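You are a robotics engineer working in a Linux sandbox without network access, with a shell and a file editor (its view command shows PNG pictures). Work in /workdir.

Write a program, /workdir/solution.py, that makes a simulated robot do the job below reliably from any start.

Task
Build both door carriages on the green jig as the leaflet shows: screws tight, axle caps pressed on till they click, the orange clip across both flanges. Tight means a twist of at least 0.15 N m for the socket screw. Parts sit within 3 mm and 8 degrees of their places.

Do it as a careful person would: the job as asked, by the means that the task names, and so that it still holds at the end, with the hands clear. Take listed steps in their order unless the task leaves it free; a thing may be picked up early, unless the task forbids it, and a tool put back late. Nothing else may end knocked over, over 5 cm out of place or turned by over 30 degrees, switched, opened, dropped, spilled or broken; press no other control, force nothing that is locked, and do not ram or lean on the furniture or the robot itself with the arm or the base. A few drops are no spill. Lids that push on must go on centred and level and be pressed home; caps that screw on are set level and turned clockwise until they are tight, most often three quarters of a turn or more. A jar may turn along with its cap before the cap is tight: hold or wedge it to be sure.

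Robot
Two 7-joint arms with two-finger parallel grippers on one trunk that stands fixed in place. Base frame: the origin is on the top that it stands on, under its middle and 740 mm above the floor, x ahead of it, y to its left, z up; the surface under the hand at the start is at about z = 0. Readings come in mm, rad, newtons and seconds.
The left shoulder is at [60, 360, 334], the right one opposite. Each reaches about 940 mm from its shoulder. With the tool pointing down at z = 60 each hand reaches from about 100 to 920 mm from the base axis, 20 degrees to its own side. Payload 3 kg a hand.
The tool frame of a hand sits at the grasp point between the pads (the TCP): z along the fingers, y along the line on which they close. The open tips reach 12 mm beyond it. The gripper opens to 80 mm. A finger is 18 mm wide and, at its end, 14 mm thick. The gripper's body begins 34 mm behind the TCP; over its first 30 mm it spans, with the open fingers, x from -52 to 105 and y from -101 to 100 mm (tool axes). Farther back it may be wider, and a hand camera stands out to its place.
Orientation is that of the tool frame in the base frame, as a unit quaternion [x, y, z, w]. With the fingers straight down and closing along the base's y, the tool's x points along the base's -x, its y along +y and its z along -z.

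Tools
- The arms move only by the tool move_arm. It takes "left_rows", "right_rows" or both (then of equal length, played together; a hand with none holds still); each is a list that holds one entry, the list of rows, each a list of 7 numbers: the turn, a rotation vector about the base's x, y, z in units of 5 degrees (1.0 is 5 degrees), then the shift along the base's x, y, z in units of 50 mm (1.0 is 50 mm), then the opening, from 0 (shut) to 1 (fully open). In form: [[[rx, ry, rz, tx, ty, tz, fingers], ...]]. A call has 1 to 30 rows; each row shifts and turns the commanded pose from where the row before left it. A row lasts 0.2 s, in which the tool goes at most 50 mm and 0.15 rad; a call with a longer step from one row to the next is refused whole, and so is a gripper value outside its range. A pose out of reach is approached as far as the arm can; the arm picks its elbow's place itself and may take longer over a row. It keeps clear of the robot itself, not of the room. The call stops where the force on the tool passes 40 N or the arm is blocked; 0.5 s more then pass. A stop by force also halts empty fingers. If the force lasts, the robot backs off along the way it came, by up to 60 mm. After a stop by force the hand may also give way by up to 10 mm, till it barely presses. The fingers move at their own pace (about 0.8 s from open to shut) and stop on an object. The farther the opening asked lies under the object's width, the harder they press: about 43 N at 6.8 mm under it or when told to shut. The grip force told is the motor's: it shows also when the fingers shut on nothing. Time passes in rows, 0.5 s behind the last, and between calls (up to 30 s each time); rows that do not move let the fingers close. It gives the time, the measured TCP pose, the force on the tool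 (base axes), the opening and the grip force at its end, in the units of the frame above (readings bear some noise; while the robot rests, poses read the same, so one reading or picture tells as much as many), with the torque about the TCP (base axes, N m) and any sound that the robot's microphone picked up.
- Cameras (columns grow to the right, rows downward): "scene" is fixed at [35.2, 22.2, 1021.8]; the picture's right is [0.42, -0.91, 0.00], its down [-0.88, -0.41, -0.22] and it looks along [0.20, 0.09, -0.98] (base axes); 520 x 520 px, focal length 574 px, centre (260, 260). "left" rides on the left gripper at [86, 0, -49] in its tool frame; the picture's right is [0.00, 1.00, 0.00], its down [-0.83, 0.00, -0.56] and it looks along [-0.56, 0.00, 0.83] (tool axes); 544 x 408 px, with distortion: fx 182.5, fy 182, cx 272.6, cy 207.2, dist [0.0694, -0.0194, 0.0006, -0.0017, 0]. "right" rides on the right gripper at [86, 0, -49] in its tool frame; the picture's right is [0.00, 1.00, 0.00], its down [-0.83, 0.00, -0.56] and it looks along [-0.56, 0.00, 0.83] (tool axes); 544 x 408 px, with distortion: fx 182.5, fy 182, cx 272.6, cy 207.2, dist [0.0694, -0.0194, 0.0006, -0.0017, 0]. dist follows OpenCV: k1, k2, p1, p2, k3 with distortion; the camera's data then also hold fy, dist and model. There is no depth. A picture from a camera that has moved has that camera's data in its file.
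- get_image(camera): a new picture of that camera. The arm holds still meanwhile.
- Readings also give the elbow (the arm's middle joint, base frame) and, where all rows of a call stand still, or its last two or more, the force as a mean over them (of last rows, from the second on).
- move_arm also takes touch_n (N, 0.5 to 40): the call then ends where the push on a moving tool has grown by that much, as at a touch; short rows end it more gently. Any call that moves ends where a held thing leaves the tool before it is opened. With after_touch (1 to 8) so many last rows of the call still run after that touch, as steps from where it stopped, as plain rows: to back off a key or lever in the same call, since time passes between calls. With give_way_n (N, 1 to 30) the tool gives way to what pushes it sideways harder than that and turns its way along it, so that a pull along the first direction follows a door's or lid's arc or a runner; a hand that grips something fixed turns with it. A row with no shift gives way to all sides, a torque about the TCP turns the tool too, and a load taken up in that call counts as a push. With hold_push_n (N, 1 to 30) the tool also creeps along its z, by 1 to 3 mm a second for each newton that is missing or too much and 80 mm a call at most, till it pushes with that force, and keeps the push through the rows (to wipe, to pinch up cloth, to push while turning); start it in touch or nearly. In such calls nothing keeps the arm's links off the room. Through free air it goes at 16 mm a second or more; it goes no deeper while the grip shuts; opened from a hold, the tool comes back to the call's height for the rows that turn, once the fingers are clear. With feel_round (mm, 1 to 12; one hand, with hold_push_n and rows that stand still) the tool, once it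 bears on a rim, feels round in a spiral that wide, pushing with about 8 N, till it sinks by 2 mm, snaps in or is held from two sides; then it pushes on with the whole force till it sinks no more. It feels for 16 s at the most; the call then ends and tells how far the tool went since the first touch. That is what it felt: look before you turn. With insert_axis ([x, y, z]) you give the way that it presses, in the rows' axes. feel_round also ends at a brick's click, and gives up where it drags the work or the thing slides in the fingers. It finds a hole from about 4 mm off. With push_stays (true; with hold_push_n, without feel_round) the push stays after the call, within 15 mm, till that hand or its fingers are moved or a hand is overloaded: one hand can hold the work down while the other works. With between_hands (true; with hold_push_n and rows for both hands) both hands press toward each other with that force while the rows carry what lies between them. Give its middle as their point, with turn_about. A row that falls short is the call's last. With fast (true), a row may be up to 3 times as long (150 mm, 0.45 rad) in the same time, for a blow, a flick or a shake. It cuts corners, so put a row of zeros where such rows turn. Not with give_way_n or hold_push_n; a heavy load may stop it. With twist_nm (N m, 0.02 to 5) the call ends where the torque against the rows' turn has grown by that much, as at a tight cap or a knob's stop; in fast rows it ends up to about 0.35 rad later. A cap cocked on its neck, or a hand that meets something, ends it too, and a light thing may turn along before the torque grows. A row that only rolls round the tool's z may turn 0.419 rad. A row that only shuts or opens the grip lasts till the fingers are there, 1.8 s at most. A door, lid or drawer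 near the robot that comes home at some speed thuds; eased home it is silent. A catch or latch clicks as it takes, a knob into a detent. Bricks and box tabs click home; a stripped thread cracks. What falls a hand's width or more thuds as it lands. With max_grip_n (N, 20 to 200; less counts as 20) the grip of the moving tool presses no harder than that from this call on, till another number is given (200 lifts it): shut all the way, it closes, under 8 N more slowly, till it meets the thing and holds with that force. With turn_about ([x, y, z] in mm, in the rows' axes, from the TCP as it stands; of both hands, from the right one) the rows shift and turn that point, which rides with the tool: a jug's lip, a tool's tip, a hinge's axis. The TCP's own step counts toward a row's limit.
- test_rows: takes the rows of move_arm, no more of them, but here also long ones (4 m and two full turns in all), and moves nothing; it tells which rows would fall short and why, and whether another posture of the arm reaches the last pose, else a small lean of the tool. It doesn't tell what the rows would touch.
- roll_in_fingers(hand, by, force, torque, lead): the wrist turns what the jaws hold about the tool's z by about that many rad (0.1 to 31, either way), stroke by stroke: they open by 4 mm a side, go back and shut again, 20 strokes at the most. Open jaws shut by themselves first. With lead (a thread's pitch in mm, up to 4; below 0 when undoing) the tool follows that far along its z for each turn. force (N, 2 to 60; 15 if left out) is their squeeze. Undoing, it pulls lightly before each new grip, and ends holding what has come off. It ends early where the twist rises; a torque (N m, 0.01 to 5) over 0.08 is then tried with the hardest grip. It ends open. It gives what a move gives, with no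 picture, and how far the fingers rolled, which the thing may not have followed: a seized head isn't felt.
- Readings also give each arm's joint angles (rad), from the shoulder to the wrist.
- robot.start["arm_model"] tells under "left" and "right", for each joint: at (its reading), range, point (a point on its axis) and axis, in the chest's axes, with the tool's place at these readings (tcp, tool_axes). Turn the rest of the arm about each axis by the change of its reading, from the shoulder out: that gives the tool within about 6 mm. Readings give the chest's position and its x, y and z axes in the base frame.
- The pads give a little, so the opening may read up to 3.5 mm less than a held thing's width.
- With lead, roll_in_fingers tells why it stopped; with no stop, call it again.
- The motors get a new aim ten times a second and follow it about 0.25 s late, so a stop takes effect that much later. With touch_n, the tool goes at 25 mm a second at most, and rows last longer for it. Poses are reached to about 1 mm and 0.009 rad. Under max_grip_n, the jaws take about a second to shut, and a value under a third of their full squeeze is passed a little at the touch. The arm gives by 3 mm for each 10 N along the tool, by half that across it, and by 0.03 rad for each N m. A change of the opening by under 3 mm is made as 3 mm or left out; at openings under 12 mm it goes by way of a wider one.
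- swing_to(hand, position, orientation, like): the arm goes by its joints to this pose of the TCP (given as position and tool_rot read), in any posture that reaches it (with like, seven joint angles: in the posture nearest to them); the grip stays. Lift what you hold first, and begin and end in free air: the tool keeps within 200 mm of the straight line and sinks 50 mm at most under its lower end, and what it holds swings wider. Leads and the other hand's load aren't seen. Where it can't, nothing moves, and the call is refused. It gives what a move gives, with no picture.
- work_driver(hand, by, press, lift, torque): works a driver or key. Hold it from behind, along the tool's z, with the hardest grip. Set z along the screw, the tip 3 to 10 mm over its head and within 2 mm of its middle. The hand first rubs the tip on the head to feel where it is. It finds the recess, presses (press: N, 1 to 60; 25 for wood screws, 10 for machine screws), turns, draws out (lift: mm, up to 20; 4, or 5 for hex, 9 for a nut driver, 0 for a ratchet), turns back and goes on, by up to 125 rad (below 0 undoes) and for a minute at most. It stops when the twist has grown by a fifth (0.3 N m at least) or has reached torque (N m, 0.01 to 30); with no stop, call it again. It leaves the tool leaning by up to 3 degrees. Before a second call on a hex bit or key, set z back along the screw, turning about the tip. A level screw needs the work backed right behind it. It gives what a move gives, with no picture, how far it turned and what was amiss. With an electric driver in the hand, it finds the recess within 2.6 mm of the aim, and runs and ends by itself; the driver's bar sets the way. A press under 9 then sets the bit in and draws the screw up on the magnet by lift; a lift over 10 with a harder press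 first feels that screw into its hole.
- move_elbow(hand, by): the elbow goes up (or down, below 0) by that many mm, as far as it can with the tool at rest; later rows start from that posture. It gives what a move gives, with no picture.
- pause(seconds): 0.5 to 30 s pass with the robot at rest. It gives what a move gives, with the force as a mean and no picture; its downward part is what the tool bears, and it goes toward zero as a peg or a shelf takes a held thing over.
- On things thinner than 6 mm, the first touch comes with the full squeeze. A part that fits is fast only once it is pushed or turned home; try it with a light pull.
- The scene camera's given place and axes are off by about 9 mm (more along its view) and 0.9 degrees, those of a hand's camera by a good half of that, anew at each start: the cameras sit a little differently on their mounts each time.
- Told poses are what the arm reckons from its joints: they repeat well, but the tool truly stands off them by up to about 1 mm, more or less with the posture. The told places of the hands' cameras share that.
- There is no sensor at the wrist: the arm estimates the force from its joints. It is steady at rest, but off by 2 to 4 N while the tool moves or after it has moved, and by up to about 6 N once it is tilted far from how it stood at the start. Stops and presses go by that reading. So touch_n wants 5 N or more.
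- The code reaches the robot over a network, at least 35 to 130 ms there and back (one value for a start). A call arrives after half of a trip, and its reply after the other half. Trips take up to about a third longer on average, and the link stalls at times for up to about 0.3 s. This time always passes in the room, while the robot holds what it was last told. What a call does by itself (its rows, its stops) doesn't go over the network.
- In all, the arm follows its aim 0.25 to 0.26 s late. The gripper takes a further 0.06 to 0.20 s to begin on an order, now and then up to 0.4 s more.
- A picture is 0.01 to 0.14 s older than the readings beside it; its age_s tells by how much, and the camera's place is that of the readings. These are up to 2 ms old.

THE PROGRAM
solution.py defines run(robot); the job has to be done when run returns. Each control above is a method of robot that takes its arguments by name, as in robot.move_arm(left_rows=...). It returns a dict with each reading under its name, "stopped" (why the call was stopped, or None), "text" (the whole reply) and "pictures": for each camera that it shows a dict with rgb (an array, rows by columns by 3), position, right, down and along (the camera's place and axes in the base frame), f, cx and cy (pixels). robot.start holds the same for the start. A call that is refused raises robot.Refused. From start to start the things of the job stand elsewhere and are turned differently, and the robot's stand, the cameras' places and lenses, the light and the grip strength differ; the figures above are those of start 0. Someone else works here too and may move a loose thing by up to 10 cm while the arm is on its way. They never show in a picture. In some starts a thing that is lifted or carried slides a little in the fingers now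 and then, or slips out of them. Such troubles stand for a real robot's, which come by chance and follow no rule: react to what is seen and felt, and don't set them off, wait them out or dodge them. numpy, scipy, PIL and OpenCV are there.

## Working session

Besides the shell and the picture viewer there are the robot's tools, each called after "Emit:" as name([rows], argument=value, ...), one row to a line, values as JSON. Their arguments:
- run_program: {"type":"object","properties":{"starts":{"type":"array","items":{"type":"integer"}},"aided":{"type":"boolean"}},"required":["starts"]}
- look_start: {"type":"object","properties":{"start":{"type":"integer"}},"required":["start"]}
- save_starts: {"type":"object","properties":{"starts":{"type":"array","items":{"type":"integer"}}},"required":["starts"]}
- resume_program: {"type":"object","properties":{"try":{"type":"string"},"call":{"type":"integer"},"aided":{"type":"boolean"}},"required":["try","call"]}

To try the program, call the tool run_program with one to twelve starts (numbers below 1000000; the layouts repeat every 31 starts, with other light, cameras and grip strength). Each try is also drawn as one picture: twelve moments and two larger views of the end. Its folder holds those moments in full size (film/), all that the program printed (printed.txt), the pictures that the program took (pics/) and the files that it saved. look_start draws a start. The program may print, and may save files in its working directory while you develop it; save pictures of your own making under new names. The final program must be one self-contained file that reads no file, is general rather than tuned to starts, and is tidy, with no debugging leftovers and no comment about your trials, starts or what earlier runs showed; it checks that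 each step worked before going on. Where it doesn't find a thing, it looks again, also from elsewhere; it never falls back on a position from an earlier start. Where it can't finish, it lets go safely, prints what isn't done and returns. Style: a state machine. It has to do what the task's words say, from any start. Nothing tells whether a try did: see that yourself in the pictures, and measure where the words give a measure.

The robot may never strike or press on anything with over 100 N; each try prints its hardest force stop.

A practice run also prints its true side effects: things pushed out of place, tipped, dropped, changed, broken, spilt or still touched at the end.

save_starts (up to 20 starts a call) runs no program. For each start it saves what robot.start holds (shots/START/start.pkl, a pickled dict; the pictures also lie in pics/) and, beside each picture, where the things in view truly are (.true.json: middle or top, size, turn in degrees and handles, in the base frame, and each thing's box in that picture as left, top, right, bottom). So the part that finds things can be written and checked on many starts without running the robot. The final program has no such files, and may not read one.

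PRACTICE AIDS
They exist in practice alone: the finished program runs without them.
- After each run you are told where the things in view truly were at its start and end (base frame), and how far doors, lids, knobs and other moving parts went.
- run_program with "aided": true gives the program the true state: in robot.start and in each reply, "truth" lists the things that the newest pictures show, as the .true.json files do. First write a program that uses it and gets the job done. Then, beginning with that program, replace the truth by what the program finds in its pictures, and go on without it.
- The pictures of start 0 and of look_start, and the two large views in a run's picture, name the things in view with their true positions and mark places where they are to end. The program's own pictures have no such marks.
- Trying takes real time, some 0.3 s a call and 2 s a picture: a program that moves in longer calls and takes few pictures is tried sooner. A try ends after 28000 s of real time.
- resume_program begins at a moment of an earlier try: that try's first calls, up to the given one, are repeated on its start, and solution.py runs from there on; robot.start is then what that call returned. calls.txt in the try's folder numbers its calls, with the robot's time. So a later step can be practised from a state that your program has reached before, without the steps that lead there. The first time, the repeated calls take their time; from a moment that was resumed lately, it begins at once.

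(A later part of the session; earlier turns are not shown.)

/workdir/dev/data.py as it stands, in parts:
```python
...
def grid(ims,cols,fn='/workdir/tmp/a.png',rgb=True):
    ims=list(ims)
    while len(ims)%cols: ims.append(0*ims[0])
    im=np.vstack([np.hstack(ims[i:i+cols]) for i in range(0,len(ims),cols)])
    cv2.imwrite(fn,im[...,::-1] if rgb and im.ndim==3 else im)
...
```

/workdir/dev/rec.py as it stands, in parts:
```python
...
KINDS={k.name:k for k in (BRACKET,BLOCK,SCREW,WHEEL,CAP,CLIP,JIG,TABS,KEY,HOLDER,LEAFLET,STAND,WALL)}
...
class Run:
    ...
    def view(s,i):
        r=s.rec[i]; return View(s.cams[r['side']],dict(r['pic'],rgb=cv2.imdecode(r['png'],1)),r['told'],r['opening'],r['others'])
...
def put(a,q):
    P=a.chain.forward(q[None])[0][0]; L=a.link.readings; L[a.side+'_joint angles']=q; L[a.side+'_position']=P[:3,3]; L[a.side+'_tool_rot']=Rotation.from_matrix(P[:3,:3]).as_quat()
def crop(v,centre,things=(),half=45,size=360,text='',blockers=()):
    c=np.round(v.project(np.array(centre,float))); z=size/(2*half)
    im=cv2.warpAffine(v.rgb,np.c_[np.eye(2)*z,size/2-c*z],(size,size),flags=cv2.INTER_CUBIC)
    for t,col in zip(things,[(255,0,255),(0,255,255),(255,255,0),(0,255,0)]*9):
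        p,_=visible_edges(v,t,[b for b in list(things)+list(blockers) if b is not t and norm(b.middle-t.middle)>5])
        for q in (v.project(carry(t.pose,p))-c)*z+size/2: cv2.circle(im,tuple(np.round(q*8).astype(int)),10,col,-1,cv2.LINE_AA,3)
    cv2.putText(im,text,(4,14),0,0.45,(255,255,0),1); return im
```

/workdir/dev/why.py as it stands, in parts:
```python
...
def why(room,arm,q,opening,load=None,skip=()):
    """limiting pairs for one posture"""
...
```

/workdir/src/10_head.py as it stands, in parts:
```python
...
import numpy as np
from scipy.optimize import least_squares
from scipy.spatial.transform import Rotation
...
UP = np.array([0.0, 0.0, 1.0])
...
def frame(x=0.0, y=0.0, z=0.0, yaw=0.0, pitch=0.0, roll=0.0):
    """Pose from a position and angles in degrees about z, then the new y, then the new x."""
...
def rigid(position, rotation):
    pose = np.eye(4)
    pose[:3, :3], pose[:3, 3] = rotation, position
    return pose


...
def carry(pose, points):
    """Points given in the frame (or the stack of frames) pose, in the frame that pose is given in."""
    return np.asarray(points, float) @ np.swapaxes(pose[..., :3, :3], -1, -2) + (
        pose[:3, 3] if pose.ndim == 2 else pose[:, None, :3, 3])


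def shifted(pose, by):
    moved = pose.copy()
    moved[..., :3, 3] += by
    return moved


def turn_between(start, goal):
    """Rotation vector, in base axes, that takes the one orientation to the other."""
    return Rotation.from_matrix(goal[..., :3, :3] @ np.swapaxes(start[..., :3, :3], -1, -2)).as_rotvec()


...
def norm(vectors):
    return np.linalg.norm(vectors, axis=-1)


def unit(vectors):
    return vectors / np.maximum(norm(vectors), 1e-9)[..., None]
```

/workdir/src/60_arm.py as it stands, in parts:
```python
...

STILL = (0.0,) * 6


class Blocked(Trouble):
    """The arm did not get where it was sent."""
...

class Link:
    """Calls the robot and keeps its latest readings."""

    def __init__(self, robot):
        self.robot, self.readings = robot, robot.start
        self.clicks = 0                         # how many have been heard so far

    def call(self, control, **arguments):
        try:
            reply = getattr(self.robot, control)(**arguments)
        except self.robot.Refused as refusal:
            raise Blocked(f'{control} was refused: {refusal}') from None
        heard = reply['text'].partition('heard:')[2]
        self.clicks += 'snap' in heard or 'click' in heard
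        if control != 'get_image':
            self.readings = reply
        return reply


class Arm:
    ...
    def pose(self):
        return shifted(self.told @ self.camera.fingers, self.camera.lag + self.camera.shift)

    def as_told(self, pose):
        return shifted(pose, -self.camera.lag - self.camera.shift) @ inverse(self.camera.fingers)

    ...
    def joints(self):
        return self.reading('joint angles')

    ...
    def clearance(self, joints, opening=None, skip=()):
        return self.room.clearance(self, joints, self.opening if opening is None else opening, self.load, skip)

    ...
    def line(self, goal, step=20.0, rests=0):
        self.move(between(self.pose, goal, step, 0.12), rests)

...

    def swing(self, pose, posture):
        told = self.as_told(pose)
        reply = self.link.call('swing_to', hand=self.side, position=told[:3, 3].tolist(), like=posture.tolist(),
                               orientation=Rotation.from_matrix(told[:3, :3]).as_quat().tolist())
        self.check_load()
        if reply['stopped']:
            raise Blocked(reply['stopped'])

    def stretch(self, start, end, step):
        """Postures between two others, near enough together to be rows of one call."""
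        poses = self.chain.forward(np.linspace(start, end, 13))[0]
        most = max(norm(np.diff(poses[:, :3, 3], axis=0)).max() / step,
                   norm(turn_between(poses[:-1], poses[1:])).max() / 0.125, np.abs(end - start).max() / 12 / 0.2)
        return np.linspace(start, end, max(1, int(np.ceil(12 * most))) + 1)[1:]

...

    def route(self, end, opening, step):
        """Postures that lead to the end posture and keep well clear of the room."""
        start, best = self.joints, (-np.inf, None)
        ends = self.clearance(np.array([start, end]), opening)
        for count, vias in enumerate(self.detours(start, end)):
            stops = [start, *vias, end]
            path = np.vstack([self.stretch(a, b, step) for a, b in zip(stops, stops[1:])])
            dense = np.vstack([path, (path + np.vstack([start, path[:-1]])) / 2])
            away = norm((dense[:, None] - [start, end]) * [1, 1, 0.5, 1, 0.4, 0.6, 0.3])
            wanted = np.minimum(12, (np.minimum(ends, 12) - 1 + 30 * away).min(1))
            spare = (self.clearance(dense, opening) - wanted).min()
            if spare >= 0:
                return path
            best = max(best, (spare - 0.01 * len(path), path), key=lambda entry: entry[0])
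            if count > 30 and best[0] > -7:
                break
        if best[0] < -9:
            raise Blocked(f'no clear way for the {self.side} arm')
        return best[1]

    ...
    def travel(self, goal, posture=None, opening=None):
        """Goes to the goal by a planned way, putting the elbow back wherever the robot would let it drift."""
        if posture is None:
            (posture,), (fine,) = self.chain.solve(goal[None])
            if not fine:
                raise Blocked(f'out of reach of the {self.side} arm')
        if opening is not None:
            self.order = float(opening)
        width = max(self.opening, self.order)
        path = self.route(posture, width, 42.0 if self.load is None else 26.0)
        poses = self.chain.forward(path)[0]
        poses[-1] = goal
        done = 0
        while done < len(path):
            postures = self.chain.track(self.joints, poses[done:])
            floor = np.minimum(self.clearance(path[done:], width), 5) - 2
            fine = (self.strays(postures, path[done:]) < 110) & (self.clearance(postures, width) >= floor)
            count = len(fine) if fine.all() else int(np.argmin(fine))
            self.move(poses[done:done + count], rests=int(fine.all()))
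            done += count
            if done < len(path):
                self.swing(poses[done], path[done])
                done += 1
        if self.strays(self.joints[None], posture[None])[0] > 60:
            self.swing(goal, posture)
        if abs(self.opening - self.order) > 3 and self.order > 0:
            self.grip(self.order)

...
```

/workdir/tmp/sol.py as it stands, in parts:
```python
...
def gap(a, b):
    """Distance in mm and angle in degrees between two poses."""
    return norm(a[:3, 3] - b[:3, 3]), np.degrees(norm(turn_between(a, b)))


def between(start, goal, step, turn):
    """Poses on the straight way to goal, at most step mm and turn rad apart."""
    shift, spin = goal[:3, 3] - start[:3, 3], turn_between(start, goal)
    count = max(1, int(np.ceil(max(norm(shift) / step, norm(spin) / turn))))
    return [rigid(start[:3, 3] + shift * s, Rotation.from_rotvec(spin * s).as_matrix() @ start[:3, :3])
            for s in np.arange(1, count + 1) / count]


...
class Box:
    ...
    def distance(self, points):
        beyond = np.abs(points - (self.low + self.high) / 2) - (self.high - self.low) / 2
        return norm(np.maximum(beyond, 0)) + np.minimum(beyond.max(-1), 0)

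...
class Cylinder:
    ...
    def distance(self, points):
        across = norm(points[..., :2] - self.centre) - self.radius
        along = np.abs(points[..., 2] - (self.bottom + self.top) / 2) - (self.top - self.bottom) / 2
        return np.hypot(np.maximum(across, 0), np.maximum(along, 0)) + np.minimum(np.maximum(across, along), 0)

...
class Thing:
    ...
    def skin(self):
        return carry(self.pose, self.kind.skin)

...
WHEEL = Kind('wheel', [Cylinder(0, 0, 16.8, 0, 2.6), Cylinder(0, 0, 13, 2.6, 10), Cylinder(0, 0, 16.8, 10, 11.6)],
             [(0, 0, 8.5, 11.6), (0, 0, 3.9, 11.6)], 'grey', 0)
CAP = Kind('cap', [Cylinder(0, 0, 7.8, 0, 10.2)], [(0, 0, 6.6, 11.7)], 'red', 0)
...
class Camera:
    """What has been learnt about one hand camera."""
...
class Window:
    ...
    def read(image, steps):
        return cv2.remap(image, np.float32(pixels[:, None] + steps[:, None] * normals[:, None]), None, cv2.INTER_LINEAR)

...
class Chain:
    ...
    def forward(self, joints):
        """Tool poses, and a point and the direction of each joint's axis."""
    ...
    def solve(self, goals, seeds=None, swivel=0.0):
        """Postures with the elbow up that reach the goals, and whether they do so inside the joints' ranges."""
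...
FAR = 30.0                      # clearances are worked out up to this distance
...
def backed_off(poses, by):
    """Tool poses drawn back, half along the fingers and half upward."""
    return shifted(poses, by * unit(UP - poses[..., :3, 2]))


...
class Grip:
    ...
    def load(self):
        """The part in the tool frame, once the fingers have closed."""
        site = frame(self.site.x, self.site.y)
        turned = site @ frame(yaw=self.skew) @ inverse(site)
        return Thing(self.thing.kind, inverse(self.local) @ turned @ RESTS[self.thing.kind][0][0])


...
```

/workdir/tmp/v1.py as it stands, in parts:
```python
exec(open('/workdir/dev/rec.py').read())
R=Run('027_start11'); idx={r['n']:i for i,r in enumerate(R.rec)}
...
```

```bash
cd /workdir; python - <<'E'
def sub(f,a,b,n=1):
    s=open(f).read(); assert s.count(a)>=1,(f,a); open(f,'w').write(s.replace(a,b) if n==0 else s.replace(a,b,n))
A='src/60_arm.py'
sub(A,'''STILL = (0.0,) * 6
''','''STILL = (0.0,) * 6
LANES = np.arange(-6, 7) * 22.0                 # how far a carried part may pass beside the straight way
LEVELS = (20, 32, 44, 54, 62, 75, 95, 120, 150)             # how high it may pass over the table
''')
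sub(A,'''    def route(self, end''','''    def lattice(self, goal, end):
        """Tool poses, by stage and lane, that would rest the carried part on the table on its way to the goal."""
        start, middle = self.pose, self.load.middle
        sweep = self.chain.forward(np.linspace(self.joints, end, 12))[0]
        yaw = np.diff(np.unwrap(np.arctan2(sweep[:, 1, 1], sweep[:, 0, 1]))).sum()
        lean = turn_between(start, frame(yaw=-np.degrees(yaw)) @ goal)
        way = (carry(goal, middle) - carry(start, middle)) * [1, 1, 0]
        shares = np.linspace(0, 1, int(max(norm(way) / 22, abs(yaw) / 0.24, norm(lean) / 0.12)) + 3)[:, None]
        turns = (Rotation.from_rotvec(shares * yaw * UP) * Rotation.from_rotvec(shares * lean)).as_matrix() @ start[:3, :3]
        places = carry(start, middle) + shares * way - turns @ middle
        places[:, 2] = -(turns[:, 2] @ self.load.skin.T).min(1)
        poses = np.array([[rigid(place + lane * np.cross(UP, unit(way)), turn) for lane in LANES]
                          for place, turn in zip(places, turns)])
        return poses, np.repeat((self.joints + shares * (end - self.joints))[:, None], len(LANES), 1)

    def low_way(self, goal, end, opening):
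        """Postures that carry a part level, low and mostly over bare table, where a slip does least harm; or None."""
        poses, seeds = self.lattice(goal, end)
        below = carry(poses.reshape(-1, 4, 4), self.load.middle[None]).reshape(*poses.shape[:2], 3) * [1, 1, 0] + 4 * UP
        clutter = np.min([thing.distance(below) for thing in self.room.things], 0) < self.load.kind.radius + 8
        costs, heights, pending = np.full(clutter.shape, np.inf), np.zeros(clutter.shape), np.ones_like(clutter)
        for level in LEVELS:
            if pending.any():
                postures, fine = self.chain.solve(shifted(poses[pending], level * UP), seeds[pending])
                room = np.where(fine, self.clearance(postures, opening), -FAR)
                cost = 1 + (level / 40) ** 2 + 3 * clutter[pending] + np.maximum(11 - room, 0) ** 2
                heights[pending] = np.where(cost < costs[pending], level, heights[pending])
                costs[pending] = np.minimum(cost, costs[pending])
                pending[pending] = room < 11
        lanes = cheapest_lanes(costs)
        stops, heights, seeds = (grid[np.arange(len(lanes)), lanes] for grid in (poses, heights, seeds))
        heights[[0, -1]] = np.maximum(heights[[0, -1]], [self.pose[2, 3], goal[2, 3]] - stops[[0, -1], 2, 3])
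        heights = maximum_filter1d(heights, 3)
        postures, fine = self.chain.solve(shifted(stops, heights[:, None] * UP), seeds)
        postures = [*postures[int(stops[0, 2, 3] + heights[0] < self.pose[2, 3] + 3):], end]
        path = np.vstack([self.stretch(a, b, 26) for a, b in zip(postures, postures[1:])])
        path = np.vstack([postures[0], path])
        least = min(self.clearance(np.array([path[0], end]), opening).min() - 1, 4)
        return path if fine.all() and self.clearance(path, opening).min() >= least else None

    def route(self, end''')
sub(A,'''class Link:''','''def cheapest_lanes(costs):
    """For each stage the lane of the cheapest way through a grid of costs, from the middle lane back to it."""
    count = costs.shape[1]
    change = np.abs(np.arange(count)[:, None] - np.arange(count))
    lengths = np.where(change <= 1, np.hypot(change, 1), 1e9)
    totals, choices = np.where(np.arange(count) == count // 2, 0, np.inf), []
    for before, after in zip(costs, costs[1:]):
        options = totals + lengths * (before + after[:, None])
        totals, choices = options.min(1), [options.argmin(1), *choices]
    lanes = [count // 2]
    for choice in choices:
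        lanes.insert(0, choice[lanes[0]])
    return lanes


class Link:''')
sub(A,'''        path = self.route(posture, width, 42.0 if self.load is None else 26.0)
''','''        path = self.low_way(goal, posture, width) if self.load else None
        if path is None:
            path = self.route(posture, width, 26.0 if self.load else 42.0)
''')
sub('src/10_head.py',"from scipy.optimize","from scipy.ndimage import maximum_filter1d\nfrom scipy.optimize")
E
grep -n "def travel" -A32 src/60_arm.py | tail -22; grep -c swing runs/027*/log.txt; grep -h -B1 "swing" runs/027_start[0156]/log.txt | grep -v "^--" | awk '{print}' | cut -c1-110 | head -40
```

```text
283-            path = self.route(posture, width, 26.0 if self.load else 42.0)
284-        poses = self.chain.forward(path)[0]
285-        poses[-1] = goal
286-        done = 0
287-        while done < len(path):
288-            postures = self.chain.track(self.joints, poses[done:])
289-            floor = np.minimum(self.clearance(path[done:], width), 5) - 2
290-            fine = (self.strays(postures, path[done:]) < 110) & (self.clearance(postures, width) >= floor)
291-            count = len(fine) if fine.all() else int(np.argmin(fine))
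292-            self.move(poses[done:done + count], rests=int(fine.all()))
293-            done += count
294-            if done < len(path):
295-                self.swing(poses[done], path[done])
296-                done += 1
297-        if self.strays(self.joints[None], posture[None])[0] > 60:
298-            self.swing(goal, posture)
299-        if abs(self.opening - self.order) > 3 and self.order > 0:
300-            self.grip(self.order)
301-
302-    def park(self):
303-        if gap(self.pose, self.berth)[0] > 10:
304-            self.room.working = None
runs/027_start0/log.txt:21
runs/027_start1/log.txt:18
runs/027_start11/log.txt:27
runs/027_start2/log.txt:7
runs/027_start5/log.txt:15
runs/027_start6/log.txt:16
      #3 8.5 move_ r n=22  at [270.2, -560.3, 190.2] F[0.7, -0.2, -0.7] op 80.1 
      #4 10.3 swing r n=0  at [269.7, -560.3, 190.2] F[0.6, -0.8, 1.2] op 80.1 
      #20 33.1 move_ r n=7  at [262.1, -91.4, 173.4] F[0.3, 0.6, -0.7] op 80.1 
      #21 35.2 swing r n=0  at [227.3, -89.2, 185.0] F[0.6, 0.1, -0.5] op 80.1 
      #26 45.3 move_ r n=21  at [324.1, -609.7, 266.2] F[0.0, 0.2, 0.1] op 80.1 
      #27 47.2 swing r n=0  at [298.9, -627.2, 267.1] F[0.1, 0.8, -0.1] op 80.1 
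      #45 72.8 move_ l n=7  at [262.1, 91.8, 173.6] F[2.3, 0.2, -0.6] op 80.1 
      #46 75.0 swing l n=0  at [226.8, 89.2, 185.4] F[1.9, -0.2, 0.0] op 80.1 
      #65 121.8 move_ l n=20  at [281.0, 632.1, 252.1] F[2.4, -2.4, 0.2] op 26.6 
      #66 123.6 swing l n=0  at [264.0, 644.3, 260.7] F[2.2, -0.3, 2.1] op 26.6 
      #69 134.2 move_ r n=14  at [187.3, 260.0, 70.3] F[-1.5, -0.2, -0.1] op 49.1 
      #70 136.0 swing r n=0  at [187.7, 259.9, 70.3] F[0.6, 0.1, -1.3] op 49.1 
      #84 161.2 move_ r n=9  at [245.8, -655.1, 270.7] F[0.2, -0.9, 0.1] op 46.2 
      #85 162.6 swing r n=0  at [245.3, -655.2, 270.5] F[-0.3, -0.4, -0.1] op 46.2 
      #101 196.2 move_ r n=6  at [421.3, 134.5, 148.2] F[-0.8, 0.3, -0.3] op 19.1 
      #102 198.2 swing r n=0  at [415.0, 126.9, 111.0] F[-0.9, -1.0, -1.1] op 19.1 
      #110 211.1 move_ r n=27  at [281.2, 150.7, 79.3] F[0.1, 0.4, -2.5] op 3.7 
      #111 212.9 swing r n=0  at [277.3, 150.9, 78.9] F[-1.2, 0.8, -3.9] op 3.7 
      #123 235.1 move_ r n=22  at [245.1, -654.5, 270.2] F[-0.6, -0.8, 0.3] op 12.8 
      #124 236.7 swing r n=0  at [245.1, -655.4, 270.5] F[-1.0, -0.4, -1.5] op 12.8 
      #132 251.5 move_ l n=26  at [247.3, -21.9, 188.8] F[1.3, 0.3, -3.0] op 3.7 
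      #133 253.9 swing l n=0  at [246.2, -18.8, 165.5] F[1.9, -0.9, -2.5] op 3.7 
      #183 319.7 move_ l n=17  at [363.3, 570.8, 242.0] F[2.2, -1.7, 0.4] op 28.4 
      #184 321.7 swing l n=0  at [337.7, 596.6, 249.2] F[2.4, -0.8, 0.7] op 28.4 
      #186 328.6 move_ r n=25  at [416.5, -84.3, 88.6] F[-0.4, -0.1, -1.9] op 27.7 
      #187 330.7 swing r n=0  at [398.3, -58.4, 78.8] F[-0.2, 0.8, -2.1] op 27.7 
      #197 344.3 move_ r n=20  at [266.9, 153.3, 84.2] F[1.1, -1.0, 1.4] op 11.9 
      #198 346.0 swing r n=0  at [266.6, 153.5, 84.5] F[1.5, -0.4, 1.2] op 11.9 
      #311 484.1 move_ r n=18  at [391.3, 49.8, 68.4] F[1.4, 0.2, -1.6] op 28.4 
      #312 485.9 swing r n=0  at [391.1, 50.3, 68.9] F[-0.5, -0.6, -0.8] op 28.4 
      #321 498.7 move_ r n=22  at [269.2, 4.0, 83.7] F[1.3, -2.2, 0.8] op 11.9 
      #322 500.3 swing r n=0  at [269.4, 4.5, 84.1] F[0.1, -1.0, 1.0] op 11.9 
      #436 643.3 move_ r n=24  at [462.2, -512.5, 269.6] F[-0.6, 1.3, -0.4] op 40.7 
      #437 645.6 swing r n=0  at [442.4, -536.2, 273.2] F[-0.4, 0.3, -1.7] op 40.7 
      #482 708.3 move_ l n=5  at [287.3, 53.0, 98.2] F[2.2, 0.3, 0.3] op 49.3 
      #483 710.9 swing l n=0  at [283.6, 46.6, 107.3] F[1.9, -0.3, 1.0] op 49.3 
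      #540 783.4 move_ l n=17  at [94.7, -105.8, 69.9] F[1.5, -0.4, 0.0] op 30.8 
      #541 785.1 swing l n=0  at [95.0, -105.9, 70.2] F[1.3, 0.5, -0.1] op 30.8 
      #560 810.9 move_ l n=16  at [375.8, 546.9, 233.2] F[2.1, -0.8, -0.7] op 22.7 
      #561 813.6 swing l n=0  at [353.6, 575.3, 240.9] F[2.7, -1.5, 1.8] op 22.7 
```

```bash
cd /workdir; python - <<'E'
def sub(f,a,b,n=1):
    s=open(f).read(); assert s.count(a)>=1,(f,a); open(f,'w').write(s.replace(a,b) if n==0 else s.replace(a,b,n))
A='src/60_arm.py'
s=open(A).read()
a=s.index("        postures, fine = self.chain.solve(shifted(stops, heights"); b=s.index("    def route(self")
s=s[:a]+'''        stops = [self.pose, *shifted(stops, heights[:, None] * UP), goal]
        legs = [between(a, b, 32, 0.125) if gap(a, b) > (2, 0) else [] for a, b in zip(stops, stops[1:])]
        seeds = np.repeat(np.vstack([seeds, end]), [len(leg) for leg in legs], 0)
        return np.array(sum(legs, [])), seeds

'''+s[b:]
open(A,'w').write(s)
sub(A,'''        stops = [self.pose, *shifted(stops, heights[:, None] * UP), goal]
        legs = [between(a, b, 32, 0.125) if gap(a, b) > (2, 0) else [] for a, b in zip(stops, stops[1:])]
        seeds = np.repeat(np.vstack([seeds, end]), [len(leg) for leg in legs], 0)
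        return np.array(sum(legs, [])), seeds
''','''        stops = [self.pose, *shifted(stops, heights[:, None] * UP), goal]
        legs = [between(a, b, 32, 0.125) for a, b in zip(stops, stops[1:])]
        seeds = np.repeat(np.vstack([seeds, end]), [len(leg) for leg in legs], 0)
        path, fine = self.chain.solve(np.concatenate(legs), seeds, seeds[:, 2])
        room = self.clearance(path, opening)
        return path if fine.all() and room.min() >= min(room[0] - 1, room[-1] - 1, 4) else None
''')
sub(A,"self.chain.solve(shifted(poses[pending], level * UP), seeds[pending])","self.chain.solve(shifted(poses[pending], level * UP), seeds[pending], seeds[pending, 2])")
sub(A,'''    def swing(self, pose, posture):
        told = self.as_told(pose)
''','''    def swing(self, pose, posture):
        """Goes to a near pose by the joints, which puts the elbow right; close to things it rises for that."""
        room = self.clearance(np.linspace(self.joints, posture, 9))
        rise = 30 * UP * (pose[2, 3] < 50 or room.min() < min(room[0], room[-1], 8) - 3)
        if rise.any():
            self.line(shifted(self.pose, rise))
        told = self.as_told(shifted(pose, rise))
''')
sub(A,'''            raise Blocked(reply['stopped'])
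''','''            raise Blocked(reply['stopped'])
        if rise.any():
            self.line(pose)
''')
E
cat > tmp/t12.py <<'E'
exec(open('/workdir/dev/rec.py').read())
import time
for name in ('027_start0','027_start1','027_start5','027_start6','027_start11'):
    R=Run(name); out=[]
    for i,r in enumerate(R.rec[:-2]):
        if r['state']!='PICK': continue
        room,arms=R.room(i); arm=room.working; nxt=R.rec[i+1]
        if not nxt['load'] or nxt['state']!='CARRY': continue
        arm.load=Thing(KINDS[nxt['load'][0]],nxt['load'][1])
        P=backed_off(R.view(i).tool,22); q=arm.chain.solve(P[None],arm.joints[None],arm.joints[2])[0][0]; put(arm,q); arm.camera=Camera()
        goal=R.view(i+1).tool; end=arm.chain.solve(goal[None])[0][0]; t=time.time()
        path=arm.low_way(goal,end,arm.opening)
        if path is None: out.append(f'{arm.load.kind.name}:NONE'); continue
        poses=arm.chain.forward(path)[0]; low=np.array([carry(p,arm.load.skin)[:,2].min() for p in poses]); mid=carry(poses,arm.load.middle[None])[:,0]
        over=(room.jig.distance(mid*[1,1,0]+4*UP)<8)
        out.append(f'{arm.load.kind.name[:3]} n{len(path)} h{low.mean():.0f}/{low.max():.0f} j{over.sum()} c{arm.clearance(path).min():.0f} dq{np.abs(np.diff(np.vstack([q,path]),axis=0)).max():.2f} t{time.time()-t:.1f}')
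    print(name,' | '.join(out))
E
python tmp/t12.py
```

```text
027_start0 bra n44 h38/58 j20 c13 dq0.11 t0.4 | bra n24 h33/57 j4 c13 dq0.09 t0.6 | blo n14 h33/59 j3 c15 dq0.12 t0.3 | blo n24 h43/62 j11 c12 dq0.07 t0.2 | scr n28 h32/62 j6 c16 dq0.14 t0.3 | scr n28 h34/58 j13 c12 dq0.24 t0.2 | whe n11 h50/62 j6 c14 dq0.13 t0.3 | whe n24 h34/62 j3 c15 dq0.12 t0.5 | whe n23 h30/58 j3 c14 dq0.17 t0.5 | wheel:NONE | cap n17 h32/62 j3 c14 dq0.11 t0.4 | cap n17 h32/57 j4 c14 dq0.09 t0.3 | cap n23 h69/150 j6 c0 dq0.14 t0.4 | cap n20 h38/62 j5 c14 dq0.15 t0.3 | cli n18 h35/62 j5 c13 dq0.12 t0.4
027_start1 bra n10 h41/58 j5 c13 dq0.11 t0.1 | bra n19 h39/62 j5 c11 dq0.15 t0.5 | blo n18 h38/58 j7 c17 dq0.08 t0.2 | block:NONE | scr n16 h33/62 j4 c18 dq0.51 t0.3 | screw:NONE | whe n14 h43/58 j5 c14 dq0.12 t0.1 | whe n12 h45/62 j4 c15 dq0.09 t0.2 | whe n20 h30/58 j4 c12 dq0.10 t0.4 | whe n34 h26/62 j3 c12 dq0.11 t0.5 | cap n13 h34/62 j3 c14 dq0.12 t0.3 | cap n14 h33/62 j3 c14 dq0.12 t0.3 | cap n18 h30/62 j3 c11 dq0.09 t0.4 | cap:NONE | cli n18 h38/62 j5 c13 dq0.06 t0.3
027_start5 bra n16 h34/58 j6 c12 dq0.11 t0.3 | bra n42 h33/57 j7 c12 dq0.05 t0.5 | blo n19 h35/62 j4 c14 dq0.11 t0.4 | blo n36 h28/58 j6 c13 dq0.13 t0.4 | scr n18 h32/62 j3 c14 dq0.51 t0.3 | scr n28 h31/62 j6 c15 dq0.31 t0.2 | whe n14 h48/62 j6 c16 dq0.12 t0.1 | whe n22 h30/58 j4 c11 dq0.07 t0.4 | whe n16 h36/57 j4 c12 dq0.10 t0.3 | whe n18 h37/62 j5 c13 dq0.11 t0.4 | cap n18 h34/57 j3 c14 dq0.10 t0.4 | cap n14 h41/62 j5 c12 dq0.14 t0.3 | cap n14 h38/62 j4 c14 dq0.11 t0.2 | cap n17 h39/58 j4 c10 dq0.08 t0.3 | cli n20 h52/62 j11 c13 dq0.06 t0.3
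027_start6 bra n28 h42/58 j13 c12 dq0.11 t0.5 | bra n32 h39/58 j13 c13 dq0.10 t0.3 | blo n15 h39/58 j6 c11 dq0.10 t0.3 | blo n10 h41/58 j4 c17 dq0.11 t0.2 | scr n29 h32/62 j4 c14 dq0.23 t0.4 | scr n32 h30/62 j6 c14 dq0.35 t0.2 | whe n10 h43/62 j4 c15 dq0.08 t0.2 | whe n24 h30/62 j3 c13 dq0.15 t0.5 | whe n18 h30/58 j4 c12 dq0.08 t0.4 | whe n14 h34/58 j3 c13 dq0.08 t0.4 | cap n20 h31/62 j3 c12 dq0.10 t0.4 | cap n17 h42/62 j8 c12 dq0.20 t0.4 | cap n23 h30/62 j4 c13 dq0.11 t0.4 | cap n24 h33/62 j5 c14 dq0.10 t0.3 | clip:NONE
027_start11 bra n15 h37/58 j6 c13 dq0.10 t0.2 | bra n18 h53/62 j10 c10 dq0.09 t0.4 | blo n24 h38/57 j8 c12 dq0.08 t0.3 | blo n26 h46/62 j12 c16 dq0.09 t0.4 | scr n28 h31/62 j5 c17 dq0.67 t0.3 | scr n16 h39/62 j4 c13 dq0.79 t0.3 | whe n22 h35/58 j6 c14 dq0.13 t0.3 | whe n25 h30/62 j4 c12 dq0.09 t0.4 | whe n21 h35/62 j6 c11 dq0.12 t0.4 | whe n25 h29/62 j4 c14 dq0.12 t0.4 | cap n14 h39/62 j4 c14 dq0.18 t0.3 | cap n13 h39/62 j4 c11 dq0.11 t0.3 | cap n12 h51/62 j5 c2 dq0.12 t0.2 | cap n20 h43/62 j9 c15 dq0.11 t0.2 | cap n16 h46/62 j8 c14 dq0.10 t0.2 | cap n8 h48/62 j4 c12 dq0.09 t0.2
```

```bash
cd /workdir; cat > tmp/t13.py <<'E'
exec(open('/workdir/dev/rec.py').read())
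from why import why
np.set_printoptions(precision=2)
for name in ('027_start0','027_start1','027_start6','027_start11'):
    R=Run(name); out=[]
    for i,r in enumerate(R.rec[:-2]):
        if r['state']!='PICK': continue
        room,arms=R.room(i); arm=room.working; nxt=R.rec[i+1]
        if not nxt['load'] or nxt['state']!='CARRY': continue
        arm.load=Thing(KINDS[nxt['load'][0]],nxt['load'][1])
        P=backed_off(R.view(i).tool,22); q=arm.chain.solve(P[None],arm.joints[None],arm.joints[2])[0][0]; put(arm,q); arm.camera=Camera()
        goal=R.view(i+1).tool; end=arm.chain.solve(goal[None])[0][0]
        log=[]; old=arm.chain.solve
        def solve(*a,**k): o=old(*a,**k); log.append((a,o)); return o
        arm.chain.solve=solve
        path=arm.low_way(goal,end,arm.opening); (a,(pp,fine))=log[-1]
        dq=np.abs(np.diff(np.vstack([q,pp]),axis=0)).max()
        if path is None or dq>0.6 or arm.clearance(pp).min()<3:
            c=arm.clearance(pp); k=c.argmin() if fine.all() and dq<0.6 else np.argmin(fine) if not fine.all() else np.abs(np.diff(np.vstack([q,pp]),axis=0)).max(1).argmax()
            print(name,arm.side,arm.load.kind.name,P[:3,3],goal[:3,3],'fine',fine.sum(),len(fine),'k',k,c[[0,k,-1]],why(room,arm,pp[k],arm.opening,arm.load)[0]); print('     ',q,end,pp[k])
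print(arm.chain.low,arm.chain.high)
E
python tmp/t13.py
```

```text
027_start0 left wheel [130.4   61.06  35.91] [280.17 -32.36  71.97] fine 13 14 k 2 [ 2.14 30.   17.66] (31.0, 'post', 'palm[-36.0, -25.0, -56.0]')
      [ 1.26  0.19  0.02  2.95 -0.19  0.   -0.88] [ 1.06  0.27  0.    2.55  0.01  0.32 -0.53] [ 1.23 -0.07  0.02  3.01  0.03  0.22 -1.05]
027_start0 left cap [  91.02 -106.32   37.76] [281.35  39.92  73.75] fine 23 23 k 0 [ 0.38  0.38 13.84] (0.4, 'mast', 'limb22')
      [1.42 0.41 0.07 2.42 0.39 0.41 0.86] [ 0.98  0.18 -0.    2.64 -0.23  0.49 -0.38] [1.41 0.34 0.07 2.44 0.36 0.46 0.89]
027_start1 right block [162.2  -60.97  38.94] [ 336.61 -194.69   74.41] fine 32 33 k 9 [ 3.54 27.33 16.83] (27.3, 'jig', 'finger')
      [ 1.27  0.19 -0.02  2.94  0.02  0.02  1.23] [ 0.54  0.03  0.    2.95  0.04  0.16 -2.63] [ 1.07  0.11 -0.03  3.02 -0.06  0.01  0.26]
027_start1 left screw [ 408.84 -330.78   37.29] [ 318.8  -195.62   84.58] fine 32 37 k 4 [30.   30.   20.78] (59.6, 'leaflet', 'palm[0.0, 0.0, -240.0]')
      [0.79 1.35 0.38 0.78 0.36 1.22 1.22] [ 0.99  0.75  0.    1.63  0.58  1.23 -2.48] [0.86 1.45 0.38 0.37 0.15 1.62 1.1 ]
027_start1 left cap [ 222.65 -285.23   36.8 ] [ 332.53 -232.04   72.58] fine 12 12 k 2 [ 5.15 -0.11 13.57] (-7.2, 'other2', 'limb22')
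      [ 1.31  0.74  0.02  1.85  0.21  0.39 -0.7 ] [ 1.14  0.63  0.    1.93  0.2   0.42 -0.61] [ 1.27  0.67  0.01  1.8   0.17  0.51 -0.66]
027_start6 left clip [178.32 -81.41  38.24] [284.87 177.24  74.86] fine 15 17 k 12 [10.46 30.   13.42] (33.3, 'jig', 'finger')
      [ 1.65  0.42 -0.32  2.41  0.63  0.52  0.45] [ 0.67 -0.02  0.    2.96 -0.44  0.36 -0.47] [ 0.95  0.03 -0.05  3.01 -0.29  0.28 -0.15]
027_start11 right screw [ 148.52 -180.47   36.73] [317.46 -44.41  85.69] fine 28 28 k 15 [28.4  29.88 22.22] (29.9, 'jig', 'finger')
      [ 1.24  0.25  0.01  2.79 -0.29  0.88 -0.04] [ 0.75  0.3   0.    2.38  0.47  0.97 -2.76] [ 1.07  0.14  0.01  2.94  0.11  0.07 -1.51]
027_start11 right screw [ 352.26 -327.44   37.34] [ 317.98 -193.92   85.62] fine 16 16 k 6 [18.66 16.01 22.06] (16.0, 'clip', 'finger')
      [ 0.21  0.17  0.05  2.92 -2.35  0.68 -0.07] [ 0.44  0.18  0.    2.6   0.32  1.01 -2.96] [ 0.15  0.13  0.03  2.89 -0.7   0.06 -2.  ]
027_start11 left cap [ 246.44 -296.99   36.82] [ 332.13 -158.18   72.87] fine 12 12 k 0 [ 1.82  1.82 13.93] (1.8, 'arm base', 'palm[-15.0, -85.0, -51.0]')
      [ 1.29  0.78  0.    1.78  0.15  0.41 -0.43] [ 1.1   0.5   0.    2.18  0.31  0.32 -0.77] [ 1.29  0.76  0.    1.79  0.15  0.42 -0.43]
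[-2.86 -1.73 -2.86  0.1  -2.86 -0.58 -3.65] [2.86 1.73 2.86 3.04 2.86 3.12 2.08]
```

```bash
cd /workdir; python - <<'E'
def sub(f,a,b,n=1):
    s=open(f).read(); assert s.count(a)>=1,(f,a); open(f,'w').write(s.replace(a,b) if n==0 else s.replace(a,b,n))
A='src/60_arm.py'
sub(A,"                heights[pending] = np.where(","                cost += 40 * np.maximum(postures[:, 3] - self.chain.high[3] + 0.15, 0)\n                heights[pending] = np.where(")
sub(A,'''        return path if fine.all() and room.min()''','''        smooth = np.abs(np.diff(np.vstack([self.joints, path]), axis=0)).max() < 0.4
        return path if fine.all() and smooth and room.min()''')
E
python tmp/t12.py | tr '|' '\n' | grep -c NONE
cat > dev/drops.py <<'E'
exec(open('/workdir/dev/rec.py').read())
def cases(runs=('031_start34','031_start37','031_start40','031_start41','031_start38')):
    for name in runs:
        R=Run(name)
        for kind,first,x,spot in pickle.load(open(f'/workdir/runs/{name}/drops.pkl','rb')):
            I=[i for i in range(first,min(first+4,len(R.rec))) if R.rec[i]['state']=='DROP '+kind]
            c=[t for t in R.rec[I[-1]]['truth'] if t['name']==x['name']]
            t=min(c,key=lambda t:norm(np.array(t['centre'])-x['centre'])) if c else x
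            yield R,name,KINDS[kind],I,t,norm(np.array(t['centre'])-x['centre'])
E
cat > tmp/v2.py <<'E'
exec(open('/workdir/dev/drops.py').read())
ims=[]
for R,name,kind,I,t,moved in cases():
    if kind in (WHEEL,CAP) and (t['tilt']!=0) and len(ims)<42:
        for i in I[1:3]: ims.append(crop(R.view(i),t['centre'],half=32 if kind is WHEEL else 20,size=200,text=f"{name[-2:]} z{t['centre'][2]:.0f} t{t['tilt']} m{moved:.0f}"))
grid(ims,6)
E
python tmp/v2.py
```

```text
6
```

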